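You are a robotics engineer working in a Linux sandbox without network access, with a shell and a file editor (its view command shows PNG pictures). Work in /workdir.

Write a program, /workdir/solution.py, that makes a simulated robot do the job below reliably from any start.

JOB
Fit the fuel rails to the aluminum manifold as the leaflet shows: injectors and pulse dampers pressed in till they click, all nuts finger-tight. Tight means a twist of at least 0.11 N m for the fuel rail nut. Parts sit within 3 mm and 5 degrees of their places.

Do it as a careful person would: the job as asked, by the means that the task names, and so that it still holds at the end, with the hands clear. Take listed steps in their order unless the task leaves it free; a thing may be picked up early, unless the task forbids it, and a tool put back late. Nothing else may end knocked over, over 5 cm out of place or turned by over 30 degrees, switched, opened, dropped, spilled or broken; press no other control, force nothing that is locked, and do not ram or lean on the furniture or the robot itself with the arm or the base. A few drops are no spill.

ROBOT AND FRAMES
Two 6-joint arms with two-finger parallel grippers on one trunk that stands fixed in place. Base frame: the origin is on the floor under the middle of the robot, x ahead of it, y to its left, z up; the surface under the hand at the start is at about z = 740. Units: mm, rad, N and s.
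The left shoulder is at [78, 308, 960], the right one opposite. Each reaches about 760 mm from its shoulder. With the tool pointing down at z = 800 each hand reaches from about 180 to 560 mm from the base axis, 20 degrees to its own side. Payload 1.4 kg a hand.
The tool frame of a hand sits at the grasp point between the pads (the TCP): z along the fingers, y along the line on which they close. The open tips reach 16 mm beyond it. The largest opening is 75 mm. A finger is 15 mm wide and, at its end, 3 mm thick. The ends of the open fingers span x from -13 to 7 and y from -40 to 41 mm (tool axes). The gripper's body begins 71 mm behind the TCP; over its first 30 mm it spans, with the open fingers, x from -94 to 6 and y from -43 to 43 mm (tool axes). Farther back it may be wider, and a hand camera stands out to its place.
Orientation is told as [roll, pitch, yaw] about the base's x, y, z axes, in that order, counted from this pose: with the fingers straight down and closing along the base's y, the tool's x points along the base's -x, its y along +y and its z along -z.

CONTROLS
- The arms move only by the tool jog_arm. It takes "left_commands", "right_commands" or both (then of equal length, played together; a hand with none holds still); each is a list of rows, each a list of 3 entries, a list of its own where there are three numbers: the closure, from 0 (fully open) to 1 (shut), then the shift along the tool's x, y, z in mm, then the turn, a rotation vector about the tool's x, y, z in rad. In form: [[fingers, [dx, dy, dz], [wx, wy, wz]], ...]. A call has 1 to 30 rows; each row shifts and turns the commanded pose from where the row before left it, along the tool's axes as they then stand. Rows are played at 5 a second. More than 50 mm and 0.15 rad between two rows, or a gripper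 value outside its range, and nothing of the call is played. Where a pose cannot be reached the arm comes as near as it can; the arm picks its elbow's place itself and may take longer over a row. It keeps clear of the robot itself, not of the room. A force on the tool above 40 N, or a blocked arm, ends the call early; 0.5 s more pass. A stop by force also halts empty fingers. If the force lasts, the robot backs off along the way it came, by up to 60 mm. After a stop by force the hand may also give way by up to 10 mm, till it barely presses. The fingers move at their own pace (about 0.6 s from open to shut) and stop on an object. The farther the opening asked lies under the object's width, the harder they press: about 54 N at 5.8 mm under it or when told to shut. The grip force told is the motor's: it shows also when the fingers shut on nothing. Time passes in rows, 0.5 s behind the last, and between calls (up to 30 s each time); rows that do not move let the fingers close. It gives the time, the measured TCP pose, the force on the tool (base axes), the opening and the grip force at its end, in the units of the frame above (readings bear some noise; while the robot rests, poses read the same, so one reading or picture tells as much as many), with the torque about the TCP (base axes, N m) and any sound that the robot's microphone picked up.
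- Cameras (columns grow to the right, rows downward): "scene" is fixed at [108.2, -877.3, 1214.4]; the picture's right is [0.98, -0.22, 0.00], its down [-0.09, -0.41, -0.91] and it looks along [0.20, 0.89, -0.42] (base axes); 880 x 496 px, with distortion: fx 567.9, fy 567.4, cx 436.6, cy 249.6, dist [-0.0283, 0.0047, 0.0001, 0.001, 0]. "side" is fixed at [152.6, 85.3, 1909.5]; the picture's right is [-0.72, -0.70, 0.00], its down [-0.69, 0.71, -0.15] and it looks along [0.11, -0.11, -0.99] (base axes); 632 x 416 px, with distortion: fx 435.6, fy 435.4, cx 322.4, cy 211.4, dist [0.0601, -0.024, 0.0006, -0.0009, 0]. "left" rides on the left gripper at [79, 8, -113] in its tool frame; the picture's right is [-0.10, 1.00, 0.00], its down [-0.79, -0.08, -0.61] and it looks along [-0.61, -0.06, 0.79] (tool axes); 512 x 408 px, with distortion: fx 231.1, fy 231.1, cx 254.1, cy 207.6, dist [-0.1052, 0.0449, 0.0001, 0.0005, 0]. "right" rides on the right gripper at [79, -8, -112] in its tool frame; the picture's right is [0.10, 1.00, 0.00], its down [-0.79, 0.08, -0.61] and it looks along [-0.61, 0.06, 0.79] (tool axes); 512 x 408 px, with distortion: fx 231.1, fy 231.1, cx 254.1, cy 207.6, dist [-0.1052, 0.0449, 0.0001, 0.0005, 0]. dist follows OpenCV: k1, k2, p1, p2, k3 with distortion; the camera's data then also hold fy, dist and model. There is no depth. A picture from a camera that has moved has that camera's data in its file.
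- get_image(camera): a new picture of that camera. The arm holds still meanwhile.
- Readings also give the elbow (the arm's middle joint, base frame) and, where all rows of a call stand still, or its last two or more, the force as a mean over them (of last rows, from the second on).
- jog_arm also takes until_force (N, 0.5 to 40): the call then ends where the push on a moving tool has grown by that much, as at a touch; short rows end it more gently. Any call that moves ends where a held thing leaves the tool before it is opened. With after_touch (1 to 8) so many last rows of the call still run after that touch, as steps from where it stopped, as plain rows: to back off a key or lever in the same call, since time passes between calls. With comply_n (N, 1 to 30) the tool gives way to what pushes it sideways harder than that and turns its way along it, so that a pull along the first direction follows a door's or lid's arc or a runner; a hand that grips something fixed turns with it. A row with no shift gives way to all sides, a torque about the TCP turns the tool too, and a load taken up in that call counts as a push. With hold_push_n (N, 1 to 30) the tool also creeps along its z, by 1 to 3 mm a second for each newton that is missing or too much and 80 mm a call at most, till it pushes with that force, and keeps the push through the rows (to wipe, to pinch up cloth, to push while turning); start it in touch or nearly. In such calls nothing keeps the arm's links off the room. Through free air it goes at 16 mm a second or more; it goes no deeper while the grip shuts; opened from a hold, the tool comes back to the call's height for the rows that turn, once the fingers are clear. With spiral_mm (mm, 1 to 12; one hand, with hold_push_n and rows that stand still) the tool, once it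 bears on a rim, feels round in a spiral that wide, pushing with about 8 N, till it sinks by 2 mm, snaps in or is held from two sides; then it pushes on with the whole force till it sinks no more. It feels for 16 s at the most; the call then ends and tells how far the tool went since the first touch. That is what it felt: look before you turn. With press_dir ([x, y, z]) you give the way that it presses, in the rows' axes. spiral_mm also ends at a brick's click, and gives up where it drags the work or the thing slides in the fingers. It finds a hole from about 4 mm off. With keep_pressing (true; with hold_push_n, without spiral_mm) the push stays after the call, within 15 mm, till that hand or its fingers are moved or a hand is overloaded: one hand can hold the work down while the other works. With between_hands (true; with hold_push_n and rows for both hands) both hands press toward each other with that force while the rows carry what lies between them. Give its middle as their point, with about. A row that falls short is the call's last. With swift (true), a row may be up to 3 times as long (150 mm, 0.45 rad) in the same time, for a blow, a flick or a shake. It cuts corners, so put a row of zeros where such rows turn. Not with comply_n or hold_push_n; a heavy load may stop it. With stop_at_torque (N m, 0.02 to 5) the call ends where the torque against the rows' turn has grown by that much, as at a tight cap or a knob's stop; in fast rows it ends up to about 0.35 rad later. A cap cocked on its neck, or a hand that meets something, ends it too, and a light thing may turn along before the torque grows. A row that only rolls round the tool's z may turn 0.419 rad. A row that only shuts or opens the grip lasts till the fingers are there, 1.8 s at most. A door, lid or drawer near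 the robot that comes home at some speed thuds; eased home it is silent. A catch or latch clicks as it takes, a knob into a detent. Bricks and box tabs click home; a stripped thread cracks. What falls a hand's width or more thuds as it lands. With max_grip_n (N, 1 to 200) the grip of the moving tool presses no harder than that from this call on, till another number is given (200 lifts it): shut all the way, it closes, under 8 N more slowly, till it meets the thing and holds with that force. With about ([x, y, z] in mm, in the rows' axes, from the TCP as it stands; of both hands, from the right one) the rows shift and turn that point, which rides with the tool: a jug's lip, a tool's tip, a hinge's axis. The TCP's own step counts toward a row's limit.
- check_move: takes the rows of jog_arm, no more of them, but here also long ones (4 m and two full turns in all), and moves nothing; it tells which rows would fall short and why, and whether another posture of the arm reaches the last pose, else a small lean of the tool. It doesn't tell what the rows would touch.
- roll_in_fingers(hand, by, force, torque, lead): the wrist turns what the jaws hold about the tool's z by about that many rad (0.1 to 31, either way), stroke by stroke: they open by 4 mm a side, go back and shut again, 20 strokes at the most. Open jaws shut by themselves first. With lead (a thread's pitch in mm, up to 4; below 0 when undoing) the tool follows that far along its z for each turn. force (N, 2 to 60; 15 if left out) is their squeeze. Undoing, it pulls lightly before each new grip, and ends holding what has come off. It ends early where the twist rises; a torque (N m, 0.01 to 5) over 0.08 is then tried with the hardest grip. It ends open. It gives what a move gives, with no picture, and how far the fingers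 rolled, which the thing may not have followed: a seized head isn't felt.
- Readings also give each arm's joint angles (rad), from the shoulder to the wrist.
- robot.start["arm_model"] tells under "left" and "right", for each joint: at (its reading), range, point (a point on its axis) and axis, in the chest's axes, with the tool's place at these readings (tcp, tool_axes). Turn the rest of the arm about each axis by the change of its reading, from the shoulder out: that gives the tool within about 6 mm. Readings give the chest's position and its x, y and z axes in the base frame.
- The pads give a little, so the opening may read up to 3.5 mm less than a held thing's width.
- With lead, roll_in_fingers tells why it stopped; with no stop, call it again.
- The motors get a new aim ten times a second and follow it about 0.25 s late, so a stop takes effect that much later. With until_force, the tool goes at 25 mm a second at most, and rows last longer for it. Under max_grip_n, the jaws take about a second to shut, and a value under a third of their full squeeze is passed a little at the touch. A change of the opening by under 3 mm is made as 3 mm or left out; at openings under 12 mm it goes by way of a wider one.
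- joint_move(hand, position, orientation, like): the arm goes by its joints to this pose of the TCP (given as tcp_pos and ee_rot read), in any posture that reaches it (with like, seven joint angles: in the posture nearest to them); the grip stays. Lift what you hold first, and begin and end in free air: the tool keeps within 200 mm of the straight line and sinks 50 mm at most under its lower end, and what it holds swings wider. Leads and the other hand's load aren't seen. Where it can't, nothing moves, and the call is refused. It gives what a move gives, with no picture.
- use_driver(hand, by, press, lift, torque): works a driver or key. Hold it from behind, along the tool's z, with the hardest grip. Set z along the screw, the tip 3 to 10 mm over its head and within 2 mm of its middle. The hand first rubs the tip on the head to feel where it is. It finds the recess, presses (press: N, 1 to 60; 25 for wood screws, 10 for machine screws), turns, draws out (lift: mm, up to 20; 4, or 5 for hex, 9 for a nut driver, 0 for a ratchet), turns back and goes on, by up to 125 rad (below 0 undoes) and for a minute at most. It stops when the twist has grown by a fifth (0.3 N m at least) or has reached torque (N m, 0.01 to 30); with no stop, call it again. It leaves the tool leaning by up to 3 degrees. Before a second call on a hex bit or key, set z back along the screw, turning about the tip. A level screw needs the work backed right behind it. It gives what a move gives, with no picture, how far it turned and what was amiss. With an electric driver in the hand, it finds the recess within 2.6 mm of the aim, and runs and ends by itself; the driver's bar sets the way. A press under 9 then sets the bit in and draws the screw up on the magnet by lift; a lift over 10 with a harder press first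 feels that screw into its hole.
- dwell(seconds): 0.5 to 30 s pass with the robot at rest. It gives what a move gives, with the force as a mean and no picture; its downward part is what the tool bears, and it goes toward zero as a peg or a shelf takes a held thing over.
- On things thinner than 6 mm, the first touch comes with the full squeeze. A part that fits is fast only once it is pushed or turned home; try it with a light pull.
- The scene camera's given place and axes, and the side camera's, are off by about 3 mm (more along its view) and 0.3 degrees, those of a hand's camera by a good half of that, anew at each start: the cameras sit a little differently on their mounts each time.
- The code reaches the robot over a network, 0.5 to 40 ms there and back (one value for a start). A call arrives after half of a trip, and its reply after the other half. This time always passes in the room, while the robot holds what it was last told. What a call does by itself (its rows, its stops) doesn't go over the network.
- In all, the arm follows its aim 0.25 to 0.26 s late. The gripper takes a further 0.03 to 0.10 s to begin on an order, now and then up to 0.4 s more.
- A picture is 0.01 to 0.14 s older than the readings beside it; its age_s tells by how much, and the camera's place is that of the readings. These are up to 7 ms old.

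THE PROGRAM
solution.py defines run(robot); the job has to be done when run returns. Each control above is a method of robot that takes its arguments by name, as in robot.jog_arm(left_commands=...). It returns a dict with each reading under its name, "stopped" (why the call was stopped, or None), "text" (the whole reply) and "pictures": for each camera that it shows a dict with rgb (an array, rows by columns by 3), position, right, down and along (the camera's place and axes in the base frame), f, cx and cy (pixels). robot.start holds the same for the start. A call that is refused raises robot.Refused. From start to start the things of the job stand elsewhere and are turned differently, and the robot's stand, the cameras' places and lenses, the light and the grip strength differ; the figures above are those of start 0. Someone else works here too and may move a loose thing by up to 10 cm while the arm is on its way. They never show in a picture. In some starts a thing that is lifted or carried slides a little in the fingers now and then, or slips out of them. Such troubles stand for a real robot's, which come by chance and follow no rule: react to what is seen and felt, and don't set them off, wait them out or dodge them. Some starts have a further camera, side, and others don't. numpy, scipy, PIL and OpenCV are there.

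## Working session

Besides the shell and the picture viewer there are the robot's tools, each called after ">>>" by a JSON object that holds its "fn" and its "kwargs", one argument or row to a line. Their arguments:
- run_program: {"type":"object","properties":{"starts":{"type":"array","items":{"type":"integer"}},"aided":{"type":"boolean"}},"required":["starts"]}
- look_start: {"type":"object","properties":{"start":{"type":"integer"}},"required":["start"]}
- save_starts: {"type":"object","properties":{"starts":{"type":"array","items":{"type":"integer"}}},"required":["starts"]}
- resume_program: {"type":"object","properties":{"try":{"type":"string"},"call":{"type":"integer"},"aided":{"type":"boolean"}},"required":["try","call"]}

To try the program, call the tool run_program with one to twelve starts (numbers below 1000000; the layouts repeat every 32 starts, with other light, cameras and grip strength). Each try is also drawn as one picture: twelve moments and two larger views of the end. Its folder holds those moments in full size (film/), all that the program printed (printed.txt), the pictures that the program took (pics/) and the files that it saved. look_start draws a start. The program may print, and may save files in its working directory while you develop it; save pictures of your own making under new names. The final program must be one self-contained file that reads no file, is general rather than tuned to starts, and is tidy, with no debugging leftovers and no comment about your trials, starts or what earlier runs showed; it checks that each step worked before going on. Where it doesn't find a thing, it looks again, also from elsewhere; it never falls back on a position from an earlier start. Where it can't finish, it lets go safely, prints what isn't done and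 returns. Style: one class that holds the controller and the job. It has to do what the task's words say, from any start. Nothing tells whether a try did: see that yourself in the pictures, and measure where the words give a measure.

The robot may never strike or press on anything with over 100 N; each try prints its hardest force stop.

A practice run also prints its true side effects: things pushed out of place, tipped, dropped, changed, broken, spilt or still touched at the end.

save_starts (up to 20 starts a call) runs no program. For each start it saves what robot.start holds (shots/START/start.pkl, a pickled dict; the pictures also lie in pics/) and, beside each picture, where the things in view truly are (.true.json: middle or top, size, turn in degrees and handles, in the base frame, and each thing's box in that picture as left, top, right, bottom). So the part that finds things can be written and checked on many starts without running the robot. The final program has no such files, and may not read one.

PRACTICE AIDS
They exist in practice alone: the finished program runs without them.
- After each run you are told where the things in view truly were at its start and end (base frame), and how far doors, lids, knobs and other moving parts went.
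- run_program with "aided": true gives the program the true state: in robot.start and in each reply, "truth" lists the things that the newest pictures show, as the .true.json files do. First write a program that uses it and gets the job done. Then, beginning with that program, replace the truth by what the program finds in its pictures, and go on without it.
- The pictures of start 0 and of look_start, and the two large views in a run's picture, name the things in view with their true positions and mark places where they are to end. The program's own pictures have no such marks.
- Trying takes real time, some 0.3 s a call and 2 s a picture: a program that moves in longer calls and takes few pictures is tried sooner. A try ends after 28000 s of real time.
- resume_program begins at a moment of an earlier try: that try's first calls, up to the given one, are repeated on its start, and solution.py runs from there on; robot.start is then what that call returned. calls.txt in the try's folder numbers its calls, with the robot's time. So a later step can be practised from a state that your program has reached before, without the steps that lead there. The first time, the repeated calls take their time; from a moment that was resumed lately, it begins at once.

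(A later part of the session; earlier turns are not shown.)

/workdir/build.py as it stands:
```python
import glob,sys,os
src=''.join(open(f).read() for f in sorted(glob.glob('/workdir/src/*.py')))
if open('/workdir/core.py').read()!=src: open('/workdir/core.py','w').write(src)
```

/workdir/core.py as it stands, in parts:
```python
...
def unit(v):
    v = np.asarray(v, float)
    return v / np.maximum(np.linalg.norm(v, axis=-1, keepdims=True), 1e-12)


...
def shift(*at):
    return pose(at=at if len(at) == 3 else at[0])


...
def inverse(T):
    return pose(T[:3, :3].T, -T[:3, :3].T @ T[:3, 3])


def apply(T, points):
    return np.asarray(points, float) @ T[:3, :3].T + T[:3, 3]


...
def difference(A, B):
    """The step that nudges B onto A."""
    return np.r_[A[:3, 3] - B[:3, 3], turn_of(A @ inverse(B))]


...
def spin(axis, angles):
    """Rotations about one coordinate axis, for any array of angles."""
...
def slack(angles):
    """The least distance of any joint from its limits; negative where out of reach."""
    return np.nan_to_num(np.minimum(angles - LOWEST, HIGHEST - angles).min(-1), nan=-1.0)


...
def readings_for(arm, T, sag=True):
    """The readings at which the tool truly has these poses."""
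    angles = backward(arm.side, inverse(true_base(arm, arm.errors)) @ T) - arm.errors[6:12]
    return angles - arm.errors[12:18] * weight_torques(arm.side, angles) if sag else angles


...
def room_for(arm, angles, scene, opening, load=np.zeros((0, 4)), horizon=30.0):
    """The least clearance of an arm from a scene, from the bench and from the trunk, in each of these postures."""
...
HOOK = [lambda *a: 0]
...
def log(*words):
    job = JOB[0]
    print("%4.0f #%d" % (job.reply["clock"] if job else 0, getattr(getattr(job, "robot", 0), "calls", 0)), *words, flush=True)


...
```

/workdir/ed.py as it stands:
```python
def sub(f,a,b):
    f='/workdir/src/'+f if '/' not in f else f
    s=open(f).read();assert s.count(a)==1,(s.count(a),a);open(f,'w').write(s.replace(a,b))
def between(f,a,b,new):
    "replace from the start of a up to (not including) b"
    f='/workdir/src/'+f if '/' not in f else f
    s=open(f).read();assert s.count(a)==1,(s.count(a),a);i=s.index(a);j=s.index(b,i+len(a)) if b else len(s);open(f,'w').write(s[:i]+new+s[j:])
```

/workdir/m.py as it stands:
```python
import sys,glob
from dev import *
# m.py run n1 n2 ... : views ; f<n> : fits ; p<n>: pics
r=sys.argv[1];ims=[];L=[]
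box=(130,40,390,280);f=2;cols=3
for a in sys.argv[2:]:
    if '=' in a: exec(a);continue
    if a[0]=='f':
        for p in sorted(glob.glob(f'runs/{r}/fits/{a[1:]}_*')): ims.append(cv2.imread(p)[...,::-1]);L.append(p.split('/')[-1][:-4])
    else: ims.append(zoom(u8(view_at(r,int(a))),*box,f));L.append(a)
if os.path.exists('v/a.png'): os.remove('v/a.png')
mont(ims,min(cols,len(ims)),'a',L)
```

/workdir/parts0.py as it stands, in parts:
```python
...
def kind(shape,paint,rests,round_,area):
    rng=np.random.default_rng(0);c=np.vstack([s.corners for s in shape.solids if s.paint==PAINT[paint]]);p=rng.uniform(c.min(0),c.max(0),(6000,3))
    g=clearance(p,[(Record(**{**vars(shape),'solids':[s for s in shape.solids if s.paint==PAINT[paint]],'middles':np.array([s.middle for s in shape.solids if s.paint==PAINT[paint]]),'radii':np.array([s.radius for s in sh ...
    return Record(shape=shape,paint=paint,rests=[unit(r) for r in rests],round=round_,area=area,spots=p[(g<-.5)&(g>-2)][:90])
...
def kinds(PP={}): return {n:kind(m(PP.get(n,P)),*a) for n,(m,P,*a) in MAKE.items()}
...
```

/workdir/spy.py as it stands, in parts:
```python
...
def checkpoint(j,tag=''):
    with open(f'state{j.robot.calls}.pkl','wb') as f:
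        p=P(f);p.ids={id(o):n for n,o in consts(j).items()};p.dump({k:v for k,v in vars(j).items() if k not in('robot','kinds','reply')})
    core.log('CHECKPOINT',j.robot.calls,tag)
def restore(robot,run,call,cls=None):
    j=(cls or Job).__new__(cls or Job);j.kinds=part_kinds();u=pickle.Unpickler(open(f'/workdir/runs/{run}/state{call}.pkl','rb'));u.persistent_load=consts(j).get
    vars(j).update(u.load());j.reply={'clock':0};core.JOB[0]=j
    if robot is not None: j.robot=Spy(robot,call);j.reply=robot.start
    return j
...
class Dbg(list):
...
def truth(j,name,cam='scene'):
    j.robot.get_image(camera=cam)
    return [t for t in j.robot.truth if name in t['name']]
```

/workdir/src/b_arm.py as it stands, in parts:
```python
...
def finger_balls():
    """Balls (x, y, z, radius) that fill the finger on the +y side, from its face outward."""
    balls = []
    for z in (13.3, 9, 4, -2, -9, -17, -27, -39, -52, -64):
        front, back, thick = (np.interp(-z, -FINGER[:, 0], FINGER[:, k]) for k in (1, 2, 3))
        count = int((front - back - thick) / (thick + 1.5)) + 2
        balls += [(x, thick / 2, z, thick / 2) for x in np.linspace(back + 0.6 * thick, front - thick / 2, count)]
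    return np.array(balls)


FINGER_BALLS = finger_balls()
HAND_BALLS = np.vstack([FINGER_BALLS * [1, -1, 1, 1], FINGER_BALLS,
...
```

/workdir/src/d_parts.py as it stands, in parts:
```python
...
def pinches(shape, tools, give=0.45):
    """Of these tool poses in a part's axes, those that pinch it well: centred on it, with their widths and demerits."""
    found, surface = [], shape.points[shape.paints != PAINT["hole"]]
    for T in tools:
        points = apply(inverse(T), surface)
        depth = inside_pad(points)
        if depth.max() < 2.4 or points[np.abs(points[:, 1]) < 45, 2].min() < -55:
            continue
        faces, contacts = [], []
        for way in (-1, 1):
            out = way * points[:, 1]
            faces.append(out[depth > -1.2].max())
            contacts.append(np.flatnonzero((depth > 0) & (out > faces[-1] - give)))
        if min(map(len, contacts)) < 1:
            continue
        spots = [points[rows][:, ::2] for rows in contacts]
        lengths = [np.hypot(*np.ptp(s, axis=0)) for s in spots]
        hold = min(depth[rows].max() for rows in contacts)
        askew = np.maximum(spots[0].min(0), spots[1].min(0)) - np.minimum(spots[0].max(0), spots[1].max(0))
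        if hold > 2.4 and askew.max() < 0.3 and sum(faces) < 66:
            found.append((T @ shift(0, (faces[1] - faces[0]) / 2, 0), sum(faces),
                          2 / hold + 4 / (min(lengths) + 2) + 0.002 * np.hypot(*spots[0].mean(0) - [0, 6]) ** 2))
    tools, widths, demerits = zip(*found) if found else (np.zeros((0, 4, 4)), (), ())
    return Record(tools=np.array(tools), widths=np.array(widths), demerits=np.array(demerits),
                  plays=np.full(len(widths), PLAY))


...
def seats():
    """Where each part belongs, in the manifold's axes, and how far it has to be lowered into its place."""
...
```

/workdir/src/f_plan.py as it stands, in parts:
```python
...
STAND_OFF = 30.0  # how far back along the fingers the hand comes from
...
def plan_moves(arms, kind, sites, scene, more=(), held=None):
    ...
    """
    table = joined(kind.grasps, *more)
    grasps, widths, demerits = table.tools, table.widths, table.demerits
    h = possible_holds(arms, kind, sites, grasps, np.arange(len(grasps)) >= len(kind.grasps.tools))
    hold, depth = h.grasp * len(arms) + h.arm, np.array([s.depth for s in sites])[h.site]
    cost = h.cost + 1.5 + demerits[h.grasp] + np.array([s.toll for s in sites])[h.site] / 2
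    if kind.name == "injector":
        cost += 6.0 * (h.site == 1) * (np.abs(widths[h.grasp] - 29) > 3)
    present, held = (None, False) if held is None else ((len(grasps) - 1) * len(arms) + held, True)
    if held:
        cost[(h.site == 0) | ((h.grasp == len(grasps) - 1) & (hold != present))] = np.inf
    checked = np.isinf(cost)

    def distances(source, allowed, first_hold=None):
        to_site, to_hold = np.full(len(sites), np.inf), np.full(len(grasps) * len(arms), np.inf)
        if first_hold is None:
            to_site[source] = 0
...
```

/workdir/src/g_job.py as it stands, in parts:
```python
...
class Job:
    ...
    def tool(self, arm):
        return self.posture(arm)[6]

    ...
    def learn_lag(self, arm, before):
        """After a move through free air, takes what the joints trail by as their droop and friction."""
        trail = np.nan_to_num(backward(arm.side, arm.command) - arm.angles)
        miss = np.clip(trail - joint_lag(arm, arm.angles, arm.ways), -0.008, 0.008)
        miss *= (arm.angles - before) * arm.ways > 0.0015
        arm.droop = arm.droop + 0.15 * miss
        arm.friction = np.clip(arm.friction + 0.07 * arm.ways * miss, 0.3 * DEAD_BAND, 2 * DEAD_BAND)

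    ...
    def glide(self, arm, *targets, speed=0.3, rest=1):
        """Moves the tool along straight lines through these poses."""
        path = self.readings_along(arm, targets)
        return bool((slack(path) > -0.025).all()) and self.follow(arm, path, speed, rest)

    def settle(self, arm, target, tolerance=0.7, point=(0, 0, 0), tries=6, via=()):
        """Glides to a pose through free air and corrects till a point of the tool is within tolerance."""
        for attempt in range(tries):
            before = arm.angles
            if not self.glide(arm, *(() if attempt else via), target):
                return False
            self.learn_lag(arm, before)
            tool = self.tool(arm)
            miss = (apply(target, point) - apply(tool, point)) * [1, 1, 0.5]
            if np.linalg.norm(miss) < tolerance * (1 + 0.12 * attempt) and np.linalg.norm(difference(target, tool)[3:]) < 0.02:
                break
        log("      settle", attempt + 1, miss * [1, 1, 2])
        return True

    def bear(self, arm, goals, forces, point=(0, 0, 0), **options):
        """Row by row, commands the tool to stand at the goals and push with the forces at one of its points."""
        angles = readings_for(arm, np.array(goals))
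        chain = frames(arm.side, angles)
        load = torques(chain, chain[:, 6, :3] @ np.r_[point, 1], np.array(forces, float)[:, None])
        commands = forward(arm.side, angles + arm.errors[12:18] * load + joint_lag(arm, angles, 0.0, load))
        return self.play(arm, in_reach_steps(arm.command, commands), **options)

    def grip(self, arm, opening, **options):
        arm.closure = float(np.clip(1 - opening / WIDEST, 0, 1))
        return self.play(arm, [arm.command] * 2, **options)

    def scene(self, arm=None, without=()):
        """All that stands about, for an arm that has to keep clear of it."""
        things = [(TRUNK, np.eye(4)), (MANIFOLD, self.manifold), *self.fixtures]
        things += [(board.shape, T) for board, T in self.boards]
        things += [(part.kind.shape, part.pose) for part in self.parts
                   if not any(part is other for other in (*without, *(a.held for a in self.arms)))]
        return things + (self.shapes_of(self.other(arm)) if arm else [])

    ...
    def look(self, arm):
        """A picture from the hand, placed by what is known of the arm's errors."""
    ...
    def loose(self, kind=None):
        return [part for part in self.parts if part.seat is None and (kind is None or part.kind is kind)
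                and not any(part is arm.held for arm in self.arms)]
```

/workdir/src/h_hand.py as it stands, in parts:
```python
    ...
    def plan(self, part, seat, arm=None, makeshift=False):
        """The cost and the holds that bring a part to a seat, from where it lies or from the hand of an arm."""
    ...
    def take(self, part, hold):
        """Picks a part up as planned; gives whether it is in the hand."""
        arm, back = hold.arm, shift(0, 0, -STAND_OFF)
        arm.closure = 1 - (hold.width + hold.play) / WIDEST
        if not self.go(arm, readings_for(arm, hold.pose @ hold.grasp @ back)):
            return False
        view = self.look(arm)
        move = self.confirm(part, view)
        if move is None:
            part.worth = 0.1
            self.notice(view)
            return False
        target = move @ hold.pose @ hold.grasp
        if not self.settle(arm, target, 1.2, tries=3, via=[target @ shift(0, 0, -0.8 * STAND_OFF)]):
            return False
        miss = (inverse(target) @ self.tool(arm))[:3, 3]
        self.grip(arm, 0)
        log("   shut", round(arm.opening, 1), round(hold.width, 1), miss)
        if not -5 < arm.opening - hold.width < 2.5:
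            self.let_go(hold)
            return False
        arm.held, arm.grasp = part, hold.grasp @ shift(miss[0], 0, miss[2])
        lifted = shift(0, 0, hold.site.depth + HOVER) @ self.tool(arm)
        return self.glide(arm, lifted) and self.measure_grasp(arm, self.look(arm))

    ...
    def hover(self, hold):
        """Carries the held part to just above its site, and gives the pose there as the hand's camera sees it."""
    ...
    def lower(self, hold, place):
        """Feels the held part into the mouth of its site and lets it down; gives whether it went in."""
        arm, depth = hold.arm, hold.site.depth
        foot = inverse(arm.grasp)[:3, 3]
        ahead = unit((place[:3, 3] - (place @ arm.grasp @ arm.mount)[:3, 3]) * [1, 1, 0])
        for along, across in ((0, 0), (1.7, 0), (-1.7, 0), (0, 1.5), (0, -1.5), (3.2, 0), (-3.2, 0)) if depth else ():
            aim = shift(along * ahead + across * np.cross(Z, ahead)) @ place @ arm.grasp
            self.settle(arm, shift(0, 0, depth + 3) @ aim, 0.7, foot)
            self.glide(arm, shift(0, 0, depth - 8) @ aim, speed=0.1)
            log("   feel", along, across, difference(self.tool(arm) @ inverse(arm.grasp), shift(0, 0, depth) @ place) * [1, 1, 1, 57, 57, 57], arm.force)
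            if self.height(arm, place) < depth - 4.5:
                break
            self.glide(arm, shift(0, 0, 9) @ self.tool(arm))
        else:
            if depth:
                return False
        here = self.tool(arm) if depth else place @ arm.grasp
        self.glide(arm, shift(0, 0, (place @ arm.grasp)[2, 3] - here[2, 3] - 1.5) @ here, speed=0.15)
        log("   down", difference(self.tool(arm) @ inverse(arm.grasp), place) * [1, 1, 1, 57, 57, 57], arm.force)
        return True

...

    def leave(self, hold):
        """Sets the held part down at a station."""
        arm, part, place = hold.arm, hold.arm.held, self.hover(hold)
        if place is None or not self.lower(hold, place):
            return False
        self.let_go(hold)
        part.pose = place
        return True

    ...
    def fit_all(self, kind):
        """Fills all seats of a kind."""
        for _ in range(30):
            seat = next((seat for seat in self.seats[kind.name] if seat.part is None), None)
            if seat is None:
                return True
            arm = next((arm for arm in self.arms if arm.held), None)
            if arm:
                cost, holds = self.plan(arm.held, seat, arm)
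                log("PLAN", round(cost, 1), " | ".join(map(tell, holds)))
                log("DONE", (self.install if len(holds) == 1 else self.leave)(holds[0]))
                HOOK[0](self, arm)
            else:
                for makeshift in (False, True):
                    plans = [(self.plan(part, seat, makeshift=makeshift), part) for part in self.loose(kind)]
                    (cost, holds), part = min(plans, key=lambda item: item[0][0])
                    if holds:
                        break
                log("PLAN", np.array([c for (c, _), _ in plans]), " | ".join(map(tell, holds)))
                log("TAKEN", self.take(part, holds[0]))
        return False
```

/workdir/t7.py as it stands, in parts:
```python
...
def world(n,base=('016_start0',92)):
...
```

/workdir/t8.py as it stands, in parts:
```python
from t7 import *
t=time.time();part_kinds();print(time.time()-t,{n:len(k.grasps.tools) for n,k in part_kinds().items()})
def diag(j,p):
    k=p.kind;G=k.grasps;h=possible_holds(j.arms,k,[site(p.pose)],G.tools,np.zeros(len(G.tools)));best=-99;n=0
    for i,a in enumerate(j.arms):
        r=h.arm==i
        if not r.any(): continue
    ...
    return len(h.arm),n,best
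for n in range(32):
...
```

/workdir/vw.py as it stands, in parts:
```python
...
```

```bash
cd /workdir; grep -vE "settle|press|CHECK|anchor|drift" runs/017_start0/out.txt | cut -c1-200 | head -70
```

```text
 486 #274 LEAN 0.5 0 0 ball 42 [-4.33  1.49 13.3   1.49] [11.6   5.38  3.38  2.05  1.63  1.43] [-1.5  1.3  9.5] [-0.21  0.1   0.06]
 498 #282 LEAN 0.5 0.6 0 ball 45 [ 5.14  1.49 13.3   1.49] [14.28  6.82  2.72  2.58  2.07] [-2.5 -2.3  9.9] [-0.05  0.26  0.03]
 510 #292 LEAN 0.5 0.85 0 ball 45 [ 5.14  1.49 13.3   1.49] [14.06  8.85  4.63  2.65  1.84  1.35] [-10.4  -4.2  14. ] [-0.35  0.08 -0.23]
 524 #303 LEAN 0.5 1.0 0 ball 107 [  83.    8. -119.   20.] [ 13.33   7.34   3.53  -0.1   -5.2   -9.76 -11.05] [-2.2 -3.7  7.2] [-0.34  0.62  0.12]
 527 #304 no 0.5 1.15 0
 544 #313 LEAN 2.6 -0.6 0 ball 0 [-4.33 -1.49 13.3   1.49] [12.97  7.62  4.76  4.61  4.2 ] [-5.8 -4.7  8.7] [0.04 0.11 0.1 ]
 553 #319 LEAN 2.2 -0.75 0 ball 84 [-79. -31. -80.  15.] [13.11 13.3  12.94] [-1.1 -2.8  7.7] [0.62 0.35 0.18]
 566 #326 LEAN 0.5 -0.7 0 ball 42 [-4.33  1.49 13.3   1.49] [13.42  8.35  8.92  8.43] [-2.3 -4.4  7.9] [ 0.38 -0.42 -0.12]
 567 #327 no 0.5 -0.85 0
 584 #335 LEAN 0.5 0.8 1.57 ball 45 [ 5.14  1.49 13.3   1.49] [11.61  6.77  3.7   3.1   2.82] [-7.7 -3.1  9.3] [-0.15  0.25 -0.03]
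 597 #344 LEAN 0.5 1.0 1.57 ball 45 [ 5.14  1.49 13.3   1.49] [12.35  6.39  3.25  2.89  2.81] [-3.1 -2.6  7.6] [-0.1   0.16  0.  ]
 611 #353 LEAN 0.5 0.8 0.8 ball 45 [ 5.14  1.49 13.3   1.49] [13.06  7.13  3.71  3.14  2.67] [-5.6 -2.5 11.8] [-0.14  0.45  0.13]
 613 #354 no 0.5 0.8 -2.2
 613 #354 PLAN [15.22   inf] l@[568 268] t91 l6 w29.8 | l@[375 474] t91 l6 w29.8 | l@[375 474] t91 l35 w29.8 | l@rack[384 374] t0 l57 w29.8 | l@rack[384 374] t0 l12 w28.9 | l@seat[333  52] t0 l12 w28.
 626 #357    confirm injector 0.49 [-0.18 -2.67  0.04]
 630 #361    shut 29.1 29.8 [0.32 1.64 0.23]
 631 #363    grasp 7 0.48 123 [-0.38 -0.05  1.31] [-1.92  1.42 -0.33]
 631 #363 TAKEN True
 631 #363 PLAN 11.7 l@[375 474] t91 l4 w29.1 | l@[375 474] t91 l35 w29.8 | l@rack[384 374] t0 l57 w29.8 | l@rack[384 374] t0 l12 w28.9 | l@seat[333  52] t0 l12 w28.9
 637 #365    grasp 0 0.63 129 [-1.42 -0.12  1.03] [ 0.11  1.   -0.19]
 638 #366    down [ 0.24  0.46  0.77  0.09 -0.24 -0.02] [-1.9 -0.2  5.1]
 641 #368 DONE True
 641 #369 TRUTH [([466.0, 134.0, 790.0], -89.0, 0), ([334.0, -46.0, 790.0], -88.0, 0), ([466.0, -46.0, 790.0], -87.0, 0), ([466.0, 44.0, 790.0], -89.0, 0)]
 641 #369 PLAN [9.93  inf] l@[375 474] t91 l35 w29.8 | l@rack[384 374] t0 l57 w29.8 | l@rack[384 374] t0 l12 w28.9 | l@seat[333  52] t0 l12 w28.9
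 652 #372    confirm injector 0.6 [-0.51 -0.22  0.2 ]
 657 #376    shut 28.5 29.8 [ 0.83 -2.06 -2.63]
 658 #378    grasp 0 0.61 153 [-0.12 -0.03  0.65] [0.92 0.12 0.09]
 658 #378 TAKEN True
 658 #378 PLAN 6.4 l@rack[384 374] t0 l57 w28.5 | l@rack[384 374] t0 l12 w28.9 | l@seat[333  52] t0 l12 w28.9
 668 #381    grasp 0 0.58 151 [-0.52  0.02  1.37] [-0.18  0.39 -0.29]
 676 #388    feel 0 0 [-0.16  0.78 -8.21  0.28 -0.07 -0.16] [-0.1 -0.3  1.6]
 677 #389    down [0.16 1.23 0.48 0.14 0.09 0.05] [-0.2  0.2  3.3]
 680 #391 DONE True
 680 #392 TRUTH [([466.0, 134.0, 790.0], -89.0, 0), ([389.0, 376.0, 780.0], 41.0, 0), ([334.0, -46.0, 790.0], -88.0, 0), ([466.0, -46.0, 790.0], -87.0, 0), ([466.0, 44.0, 790.0], -89.0, 0)]
 680 #392 PLAN [3.91  inf] l@[383 374] t0 l12 w28.9 | l@seat[333  52] t0 l12 w28.9
 696 #396    confirm injector 0.57 [0.65 1.29 0.42]
 700 #398    shut 28.5 28.9 [-0.04 -0.66 -0.3 ]
 701 #400    grasp 7 0.52 98 [-0.08 -0.01  0.29] [ 0.14 -0.48 -0.05]
 701 #400 TAKEN True
 701 #400 PLAN 1.5 l@seat[333  52] t0 l12 w28.5
 709 #403    grasp 0 0.67 96 [ 0.9  -0.01  0.88] [-0.45 -3.43  0.6 ]
 716 #409    feel 0 0 [ -0.13   0.5  -10.61   0.09   0.03  -0.05] [-0.3 -0.1  2.6]
 717 #410    down [ 1.08  0.61  1.2   0.15 -0.08  0.07] [ 1.6 -0.2  6.8]
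 720 #413 jog_arm None >> heard: snap
 725 #416 DONE True
 725 #417 TRUTH [([466.0, 134.0, 790.0], -89.0, 0), ([334.0, 44.0, 790.0], -91.0, 0), ([334.0, -46.0, 790.0], -87.0, 0), ([466.0, -46.0, 790.0], -87.0, 0), ([466.0, 44.0, 790.0], -89.0, 0)]
 725 #417 PLAN [15.15] l@[288 402] t91 l35 w29.0 | l@rack[326 374] t0 l57 w29.0 | l@rack[326 374] t0 l12 w28.9 | l@seat[333 142] t0 l12 w28.9
 732 #419    confirm injector 0.53 [1.26 0.15 0.4 ]
 737 #422    shut 27.9 29.0 [ 0.19 -0.18 -1.7 ]
 738 #424    grasp 7 0.42 91 [0.38 0.21 0.63] [-4.02  3.28  3.59]
 738 #424 TAKEN True
 738 #424 PLAN 6.4 l@rack[326 374] t0 l60 w27.9 | l@rack[326 374] t0 l12 w28.9 | l@seat[333 142] t0 l12 w28.9
 738 #425 jog_arm stopped in row 7 (left hand): the held thing left the tool; the commanded pose is now the measured one >> stopped in row 7 (left hand): the held thing left the tool; the commanded po
 742 #425 STOPPED
 749 #428    grasp 7 0.0 70 [ 0.  0. -0.] [ 0. -0. -0.]
 749 #428 DONE False
 749 #429 TRUTH [([466.0, 134.0, 790.0], -89.0, 0), ([334.0, 44.0, 790.0], -91.0, 0), ([334.0, -46.0, 790.0], -87.0, 0), ([466.0, -46.0, 790.0], -87.0, 0), ([466.0, 44.0, 790.0], -89.0, 0)]
 749 #429 PLAN 6.4 l@rack[326 374] t0 l60 w0.0 | l@rack[326 374] t0 l12 w28.9 | l@seat[333 142] t0 l12 w28.9
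 750 #431    grasp 7 0.0 70 [ 0. -0. -0.] [0. 0. 0.]
 750 #431 DONE False
 750 #432 TRUTH [([466.0, 134.0, 790.0], -89.0, 0), ([334.0, 44.0, 790.0], -91.0, 0), ([334.0, -46.0, 790.0], -87.0, 0), ([466.0, -46.0, 790.0], -87.0, 0), ([466.0, 44.0, 790.0], -89.0, 0)]
 750 #432 PLAN 6.4 l@rack[326 374] t0 l60 w0.0 | l@rack[326 374] t0 l12 w28.9 | l@seat[333 142] t0 l12 w28.9
 752 #434    grasp 7 0.0 70 [ 0. -0. -0.] [-0.  0. -0.]
 752 #434 DONE False
 752 #435 TRUTH [([466.0, 134.0, 790.0], -89.0, 0), ([334.0, 44.0, 790.0], -91.0, 0), ([334.0, -46.0, 790.0], -87.0, 0), ([466.0, -46.0, 790.0], -87.0, 0), ([466.0, 44.0, 790.0], -89.0, 0)]
 752 #435 PLAN 6.4 l@rack[326 374] t0 l60 w0.0 | l@rack[326 374] t0 l12 w28.9 | l@seat[333 142] t0 l12 w28.9
 754 #437    grasp 7 0.0 70 [ 0. -0. -0.] [-0.  0.  0.]
 754 #437 DONE False
 754 #438 TRUTH [([466.0, 134.0, 790.0], -89.0, 0), ([334.0, 44.0, 790.0], -91.0, 0), ([334.0, -46.0, 790.0], -87.0, 0), ([466.0, -46.0, 790.0], -87.0, 0), ([466.0, 44.0, 790.0], -89.0, 0)]
 754 #438 PLAN 6.4 l@rack[326 374] t0 l60 w0.0 | l@rack[326 374] t0 l12 w28.9 | l@seat[333 142] t0 l12 w28.9
```

```bash
cd /workdir; export OMP_NUM_THREADS=1
python - <<'E'
from ed import *
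sub('b_arm.py','''    return np.array(balls)


FINGER_BALLS''','''    return np.array(balls + [(x, 1.5, 14.6, 1.5) for x in (-5, 5)] + [(-84, 10, -63, 11)])


FINGER_BALLS''')
sub('d_parts.py','2 / hold + 4','14 / hold ** 2 + 4')
E
cat > exp.py <<'E'
from spy import *
NAME=['spacer']
def hook(j,a):
    log('TRUTH',[(x['centre'],x['yaw'],x['tilt']) for x in truth(j,NAME[0]) if x['centre'][2]>780 and NAME[0] in x['name'].split()[-1]][:6]);checkpoint(j)
def run(robot):
    j=restore(robot,'016_start0',208);core.DEBUG=Dbg();core.HOOK[0]=hook
    try:
        j.seats['spacer']=j.seats['spacer'][:2];j.seats['rail']=j.seats['rail'][:1]
        j.fit_all(j.kinds['spacer']);NAME[0]='rail'
        j.fit_all(j.kinds['rail'])
    except Exception: traceback.print_exc()
E
sed -i 's/for _ in range(30):/for _ in range(8):/' src/h_hand.py; python build.py
```

```text
(no output)
```

>>> {"fn": "resume_program", "kwargs": {
  "try": "016_start0",
  "call": 208,
  "aided": true
}}

```text
start 0: the program ran to its end; ended at 514 s after 87 calls; force stops 0; side effects: none; picture: runs/018_start0/film.png
truly, at the start (base frame, mm): rail spacer middle [225.0, -273.0, 758.0], turned 24.0 degrees; rail spacer middle [182.0, -139.0, 758.0], turned -68.0 degrees; rail spacer middle [273.0, -24.0, 758.0], turned 93.0 degrees; rail spacer middle [511.0, -248.0, 758.0], turned 125.0 degrees; fuel rail middle [210.0, 196.0, 761.0], turned -94.0 degrees; fuel rail middle [230.0, -103.0, 761.0], turned -90.0 degrees; fuel injector middle [480.0, 485.0, 749.0], turned -16.0 degrees; fuel injector middle [571.0, 298.0, 749.0], turned 160.0 degrees; fuel injector middle [303.0, 241.0, 749.0], turned 75.0 degrees; fuel injector middle [385.0, 305.0, 780.0], turned -90.0 degrees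; fuel injector middle [278.0, 370.0, 749.0], turned -32.0 degrees; fuel injector middle [370.0, 472.0, 749.0], turned -8.0 degrees; fuel rail nut middle [280.0, -394.0, 745.0], turned -89.0 degrees; fuel rail nut middle [319.0, -246.0, 761.0], turned -76.0 degrees; fuel rail nut middle [314.0, -395.0, 745.0], turned -66.0 degrees; fuel rail nut middle [337.0, -125.0, 745.0], turned -96.0 degrees
truly, at the end (base frame, mm): rail spacer middle [490.0, 95.0, 820.0], turned 168.0 degrees; rail spacer middle [182.0, -139.0, 758.0], turned -68.0 degrees; rail spacer middle [273.0, -24.0, 758.0], turned 93.0 degrees; rail spacer middle [490.0, 5.0, 820.0], turned -172.0 degrees; fuel rail middle [478.0, 52.0, 832.0], turned 90.0 degrees; fuel rail middle [230.0, -103.0, 761.0], turned -90.0 degrees; fuel injector middle [466.0, 134.0, 790.0], turned -89.0 degrees; fuel injector middle [571.0, 298.0, 749.0], turned 160.0 degrees; fuel injector middle [303.0, 241.0, 749.0], turned 75.0 degrees; fuel injector middle [466.0, -46.0, 790.0], turned -87.0 degrees; fuel injector middle [278.0, 370.0, 749.0], turned -32.0 degrees; fuel injector middle [466.0, 44.0, 790.0], turned -89.0 degrees; fuel rail nut middle [280.0, -394.0, 745.0], turned -89.0 degrees; fuel rail nut middle [319.0, -246.0, 761.0], turned -76.0 degrees; fuel rail nut middle [314.0, -395.0, 745.0], turned -66.0 degrees; fuel rail nut middle [337.0, -125.0, 745.0], turned -96.0 degrees
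```

```bash
cd /workdir; grep -vE "drift" runs/018_start0/out.txt | cut -c1-170 | head -80
```

```text
 377 #208 PLAN [3.58 3.58 3.58 4.27] r@[ 511 -246] t0 l40 w15.2 | r@seat[489   7] t0 l40 w15.2
 387 #210    confirm spacer 0.81 [ 0.95 -1.79  0.55]
 389 #211       settle 1 [-0.08 -1.01 -0.56]
 390 #212    shut 14.9 15.2 [ 0.02  0.89 -0.75]
 391 #214    grasp 0 0.86 44 [-0.37  0.01  0.55] [-0.09  0.09  0.15]
 391 #214 TAKEN True
 391 #214 PLAN 1.5 r@seat[489   7] t0 l40 w14.9
 396 #216    anchor 0.68 340 [-0.33 -0.01  0.04 -0.   -0.09 -0.02]
 396 #216    grasp 0 0.77 43 [-0.05 -0.04  0.44] [ 0.07 -1.74  0.05]
 398 #218       settle 2 [-0.22 -0.26  1.06]
 400 #219    feel 0 0 [ 0.57  0.03 -6.99  0.15 -0.37  0.1 ] [0.  0.1 2.3]
 402 #220    down [ 1.15  0.59 -0.05  0.23 -0.74 -0.04] [ 1.2 -1.   5.2]
 403 #221    press 8.0 [-1.74  0.91 -0.85 -0.19  0.11  0.21] [ 0.5 -0.8  9.9]
 405 #222    press 16.0 [-1.09 -0.33 -3.01 -0.2  -0.09  0.2 ] [-1.4 -1.  17.2]
 409 #225 DONE True
 409 #226 TRUTH [([491.0, 5.0, 820.0], -172.0, 0)]
 409 #226 CHECKPOINT 226 
 409 #226 PLAN [3.58 3.58 7.15] l@[ 225 -271] t0 l40 w15.2 | l@seat[489  97] t0 l40 w15.2
 409 #226 no route left [-1.19  1.03 -0.49 -1.16 -0.54 -0.67]
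 427 #230    confirm spacer 0.43 [-1.51 -3.57  1.21]
 430 #232       settle 2 [ 0.99  0.57 -1.32]
 431 #233    shut 13.9 15.2 [-1.59 -0.62 -0.39]
 432 #235    grasp 0 0.8 46 [-1.13 -0.01  0.98] [-0.08 -1.74  0.05]
 432 #235 TAKEN True
 432 #235 PLAN 1.5 l@seat[489  97] t0 l42 w13.9
 443 #242    anchor 0.82 185 [-0.2  -1.02  0.28 -0.18  0.14 -0.11]
 443 #242    grasp 0 0.89 46 [-0.51  0.    0.72] [-0.11  0.36  0.  ]
 446 #245       settle 3 [-0.28  0.21  0.84]
 447 #246    feel 0 0 [ 3.53  0.07 -0.26  0.58 -1.11  0.16] [ 0.5 -2.6  7.6]
 451 #250       settle 3 [-0.25  0.44  1.08]
 453 #251    feel 1.7 0 [ 4.41 -1.61 -0.33 -0.04 -0.91  0.05] [-0.1 -0.9  6.3]
 458 #257       settle 5 [0.76 0.6  0.22]
 460 #258    feel -1.7 0 [ 0.33 -0.65 -2.15  0.18 -0.5   0.12] [-0.7 -1.   4.3]
 464 #262       settle 3 [0.15 0.78 0.19]
 466 #263    feel 0 1.5 [-0.34 -0.48 -8.41 -0.26 -0.42  0.01] [ 0.4 -0.7  2. ]
 468 #264    down [ 0.99  0.59  0.5   0.05 -0.85  0.25] [ 0.7 -0.8  4.7]
 469 #265    press 8.0 [-0.99 -0.17 -2.01 -0.16  0.44 -0.31] [-1.1  0.   8.1]
 470 #266    press 16.0 [-3.78 -2.99 -5.06 -0.21  0.93 -0.95] [ 0.5 -1.4 14.2]
 475 #269 DONE True
 475 #270 TRUTH [([490.0, 95.0, 820.0], 168.0, 0), ([491.0, 5.0, 820.0], -172.0, 0)]
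 475 #270 CHECKPOINT 270 
 475 #270 PLAN [3.87 4.21] l@[220 200] t1 l22 w16.5 | l@seat[465  52] t0 l21 w16.5
 481 #272    confirm rail 0.66 [ 0.24 -0.84 -0.55]
 485 #275       settle 3 [0.53 0.73 0.23]
 486 #276    shut 17.4 16.5 [0.65 0.39 0.54]
 487 #278    grasp 0 0.58 143 [-0.62  0.18 -0.02] [1.41 1.16 0.62]
 487 #278 TAKEN True
 487 #278 PLAN 1.5 l@seat[465  52] t0 l21 w17.4
 498 #281    anchor 0.71 545 [ 1.5  -1.44  0.39 -0.3  -0.05  0.03]
 498 #281    grasp 0 0.75 170 [ 0.27 -0.16  1.89] [-2.93 -0.64 -1.36]
 505 #287       settle 6 [1.05 0.76 2.6 ]
 506 #288    feel 0 0 [ -1.48  -0.28 -11.57   0.16   0.61  -0.02] [ 0.1 -0.2  1.6]
 507 #289    down [-2.08 -1.19 -0.28  0.17  0.62 -0.19] [-3.   1.9  2.9]
 508 #290    press 8.0 [-1.29 -0.94 -1.09 -0.14  0.26 -0.22] [ 0.8 -0.3  6.7]
 510 #291    press 16.0 [-2.61 -1.02 -4.77 -0.07  0.65 -0.18] [-1.4  2.4 13.4]
 514 #294 DONE True
 514 #295 TRUTH [([478.0, 52.0, 832.0], 90.0, 3)]
 514 #295 CHECKPOINT 295 
```

```bash
cd /workdir; export OMP_NUM_THREADS=1; python m.py 018_start0 f210 f214 f230 f235 cols=6; cp v/a.png v/b.png; python - <<'E'
from dev import *
r='018_start0'
R=lambda n:cv2.imread(glob.glob(f'runs/{r}/fits/{n}*')[0])[...,::-1]
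top=np.hstack([R(n) for n in('210_*spacer','216_*spacer','230_*spacer','242_*spacer')])
a,b=R('242_*anchor')[:,100:820],R('281_*rail')[:,150:870]
os.remove('v/a.png');cv2.imwrite('v/a.png',np.vstack([top,np.hstack([a,b])])[...,::-1])
E
```

```text
(no output)
```

View /workdir/v/a.png

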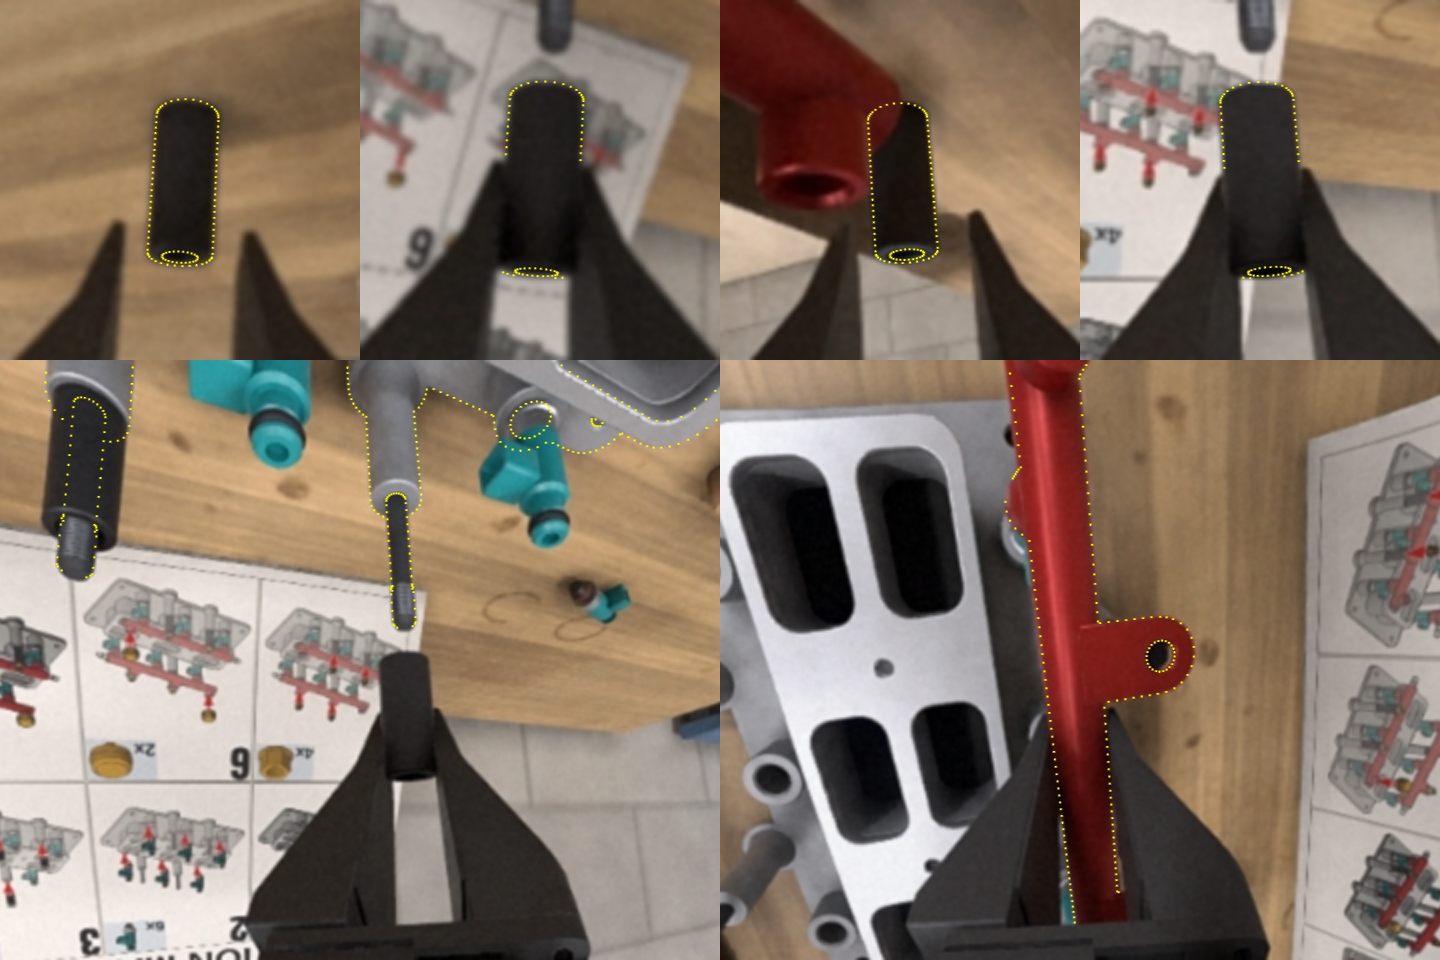

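```bash
cd /workdir; export OMP_NUM_THREADS=1; python - <<'E'
from ed import *
between('g_job.py','    def settle(self','    def bear(','''    def settle(self, arm, target, back, tolerance=0.7, point=(0, 0, 0), tries=6):
        """Comes to a pose through free air from a step back, again and again till a point of the tool is near enough."""
        aim = np.zeros(3)
        for attempt in range(tries):
            if not self.glide(arm, shift(aim + back) @ target, shift(aim) @ target):
                return np.inf
            self.learn_lag(arm, readings_for(arm, shift(aim + back) @ target))
            miss = apply(target, point) - apply(self.tool(arm), point)
            off = np.linalg.norm(miss - 0.5 * unit(back) * (unit(back) @ miss))
            if off < tolerance * (1 + 0.12 * attempt):
                break
            aim = np.clip(aim + 0.5 * miss, -3, 3)
        log("      settle", attempt + 1, miss)
        return off

''')
sub('h_hand.py','''        if not self.settle(arm, target, 1.2, tries=3, via=[target @ shift(0, 0, -0.8 * STAND_OFF)]):
            return False
''','''        self.glide(arm, target @ shift(0, 0, -0.8 * STAND_OFF), target @ shift(0, 0, -16))
        self.settle(arm, target, -8 * target[:3, 2], 1.2, tries=3)
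''')
sub('h_hand.py','self.settle(arm, shift(0, 0, depth + 3) @ aim, 0.7, foot)','self.settle(arm, shift(0, 0, depth + 2.5) @ aim, 6 * Z, 0.7, foot)')
sub('h_hand.py','''            self.glide(arm, shift(0, 0, 9) @ self.tool(arm))
''','''            self.glide(arm, shift(0, 0, 7) @ self.tool(arm))
''')
sub('f_plan.py','''    present, held =''','''    if kind.name == "nut":
        cost += (h.site == 1) * 40 / np.maximum(np.bincount(hold, h.site == 1)[hold], 1)
    present, held =''')
sub('h_hand.py','    def leave(self, hold):','''    def sweep_of(self, arm, place, grasp, opening):
        """The widest turn of the hand about a nut's axis: the headings at its two ends, the higher first."""
        yaws = np.radians(np.arange(0, 720, 5))
        angles = readings_for(arm, place @ spin(2, yaws) @ grasp)
        free = slack(angles) > 0.06
        if free.any():
            free[free] = room_for(arm, angles[free], self.scene(without=[arm.held] + self.fitted("nut", place)), opening, horizon=4) > 1
        runs = [list(rows) for able, rows in itertools.groupby(range(len(yaws)), lambda k: free[k]) if able]
        rows = max(runs, key=len, default=[0])
        return yaws[rows[-1]], yaws[rows[0]]

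    def fitted(self, name, place):
        return [seat.part for seat in self.seats[name] if seat.part and np.linalg.norm((seat.part.pose - place)[:2, 3]) < 20]

    def leave(self, hold):''')
E
cat > exp.py <<'E'
from spy import *
def run(robot):
    j=restore(robot,'018_start0',295);core.DEBUG=Dbg()
    try:
        k=j.kinds['nut'];s=j.seats['nut'][0]
        (c,H),p=min(((j.plan(p,s),p) for p in j.loose(k)),key=lambda x:x[0][0]);log(c,' | '.join(map(tell,H)))
        a=H[0].arm;log('take',j.take(p,H[0]))
        c,H=j.plan(p,s,a);log(c,' | '.join(map(tell,H)));h=H[0]
        P=j.manifold@s.place;hi,lo=j.sweep_of(a,P,a.grasp,24);log('range',np.degrees([hi,lo]))
        h.pose=P@spin(2,hi);place=j.hover(h)@spin(2,-hi);foot=inverse(a.grasp)[:3,3]
        def at(z,yaw): return shift(0,0,z)@place@spin(2,yaw)@a.grasp
        def rep(t,yaw):
            tr=[(x['centre'],x['yaw'],x['tilt']) for x in truth(j,'nut',a.name) if x['centre'][2]>800]
            log(t,difference(j.tool(a)@inverse(a.grasp),place@spin(2,yaw))*[1,1,1,57,57,57],a.force,a.moment,a.opening,tr)
        j.settle(a,at(4.5,hi),6*Z,.6,foot);rep('over',hi);j.look(a)
        checkpoint(j);pickle.dump((place,hi,lo),open('place.pkl','wb'))
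        j.glide(a,at(-4,hi),speed=.1);rep('on',hi);j.look(a)
        for y in np.arange(hi,lo,-.35)[1:]:
            j.glide(a,at(-4,y),speed=.5);rep('turn',y)
        j.look(a)
        j.glide(a,at(5,y),speed=.2);rep('pull',y)
        j.glide(a,at(-1,y),speed=.2);j.grip(a,22);rep('open',y);j.look(a)
    except Exception: traceback.print_exc()
E
python build.py
```

```text
(no output)
```

>>> {"fn": "resume_program", "kwargs": {
  "try": "018_start0",
  "call": 295,
  "aided": true
}}

```text
start 0: the program ran to its end; ended at 536 s after 16 calls; force stops 0; side effects: fr nut is still touched; picture: runs/019_start0/film.png
truly, at the start (base frame, mm): rail spacer middle [225.0, -273.0, 758.0], turned 24.0 degrees; rail spacer middle [182.0, -139.0, 758.0], turned -68.0 degrees; rail spacer middle [273.0, -24.0, 758.0], turned 93.0 degrees; rail spacer middle [511.0, -248.0, 758.0], turned 125.0 degrees; fuel rail middle [210.0, 196.0, 761.0], turned -94.0 degrees; fuel rail middle [230.0, -103.0, 761.0], turned -90.0 degrees; fuel injector middle [480.0, 485.0, 749.0], turned -16.0 degrees; fuel injector middle [571.0, 298.0, 749.0], turned 160.0 degrees; fuel injector middle [303.0, 241.0, 749.0], turned 75.0 degrees; fuel injector middle [385.0, 305.0, 780.0], turned -90.0 degrees; fuel injector middle [278.0, 370.0, 749.0], turned -32.0 degrees; fuel injector middle [370.0, 472.0, 749.0], turned -8.0 degrees; fuel rail nut middle [280.0, -394.0, 745.0], turned -89.0 degrees; fuel rail nut middle [319.0, -246.0, 761.0], turned -76.0 degrees; fuel rail nut middle [314.0, -395.0, 745.0], turned -66.0 degrees; fuel rail nut middle [337.0, -125.0, 745.0], turned -96.0 degrees
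truly, at the end (base frame, mm): rail spacer middle [502.0, 107.0, 820.0], turned -178.0 degrees; rail spacer middle [182.0, -139.0, 758.0], turned -68.0 degrees; rail spacer middle [273.0, -24.0, 758.0], turned 93.0 degrees; rail spacer middle [516.0, 19.0, 820.0], turned -140.0 degrees; fuel rail middle [491.0, 61.0, 843.0], turned 106.0 degrees; fuel rail middle [230.0, -103.0, 761.0], turned -90.0 degrees; fuel injector middle [473.0, 143.0, 790.0], turned -80.0 degrees; fuel injector middle [571.0, 298.0, 749.0], turned 160.0 degrees; fuel injector middle [303.0, 241.0, 749.0], turned 75.0 degrees; fuel injector middle [501.0, -35.0, 790.0], turned -78.0 degrees; fuel injector middle [278.0, 370.0, 749.0], turned -32.0 degrees; fuel injector middle [487.0, 54.0, 790.0], turned -80.0 degrees; fuel rail nut middle [280.0, -394.0, 745.0], turned -89.0 degrees; fuel rail nut middle [319.0, -246.0, 761.0], turned -76.0 degrees; fuel rail nut middle [314.0, -395.0, 745.0], turned -66.0 degrees; fuel rail nut middle [498.0, -41.0, 849.0], turned -98.0 degrees
```

```bash
cd /workdir; grep -vE "drift" runs/019_start0/out.txt | cut -c1-190 | head -80
```

```text
 514 #295 8.187701962923487 l@[ 337 -125] t0 l12 w14.2 | l@seat[489   7] t0 l12 w14.2
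 523 #297    confirm nut 0.64 [3.34 0.4  0.09]
 527 #300       settle 2 [ 1.11 -0.38  0.2 ]
 528 #301    shut 15.8 14.2 [0.89 0.8  0.02]
 529 #303    grasp 7 0.53 43 [-0.65  0.18 -0.03] [-0.35 -1.63  0.07]
 529 #303 take True
 529 #303 4.786200251422076 l@seat[489   7] t0 l14 w15.8
 529 #303 range [415. 225.]
 536 #311    anchor 0.08 329 [ 0.99 -0.41  0.93  0.2   0.06 -0.07]
 536 #311    grasp 7 0.08 32 [0.22 0.06 0.11] [-0.1   0.29  0.02]
Traceback (most recent call last):
  File "<string>", line 10, in run
ValueError: matmul: Input operand 0 does not have enough dimensions (has 0, gufunc core with signature (n?,k),(k,m?)->(n?,m?) requires 1)
```

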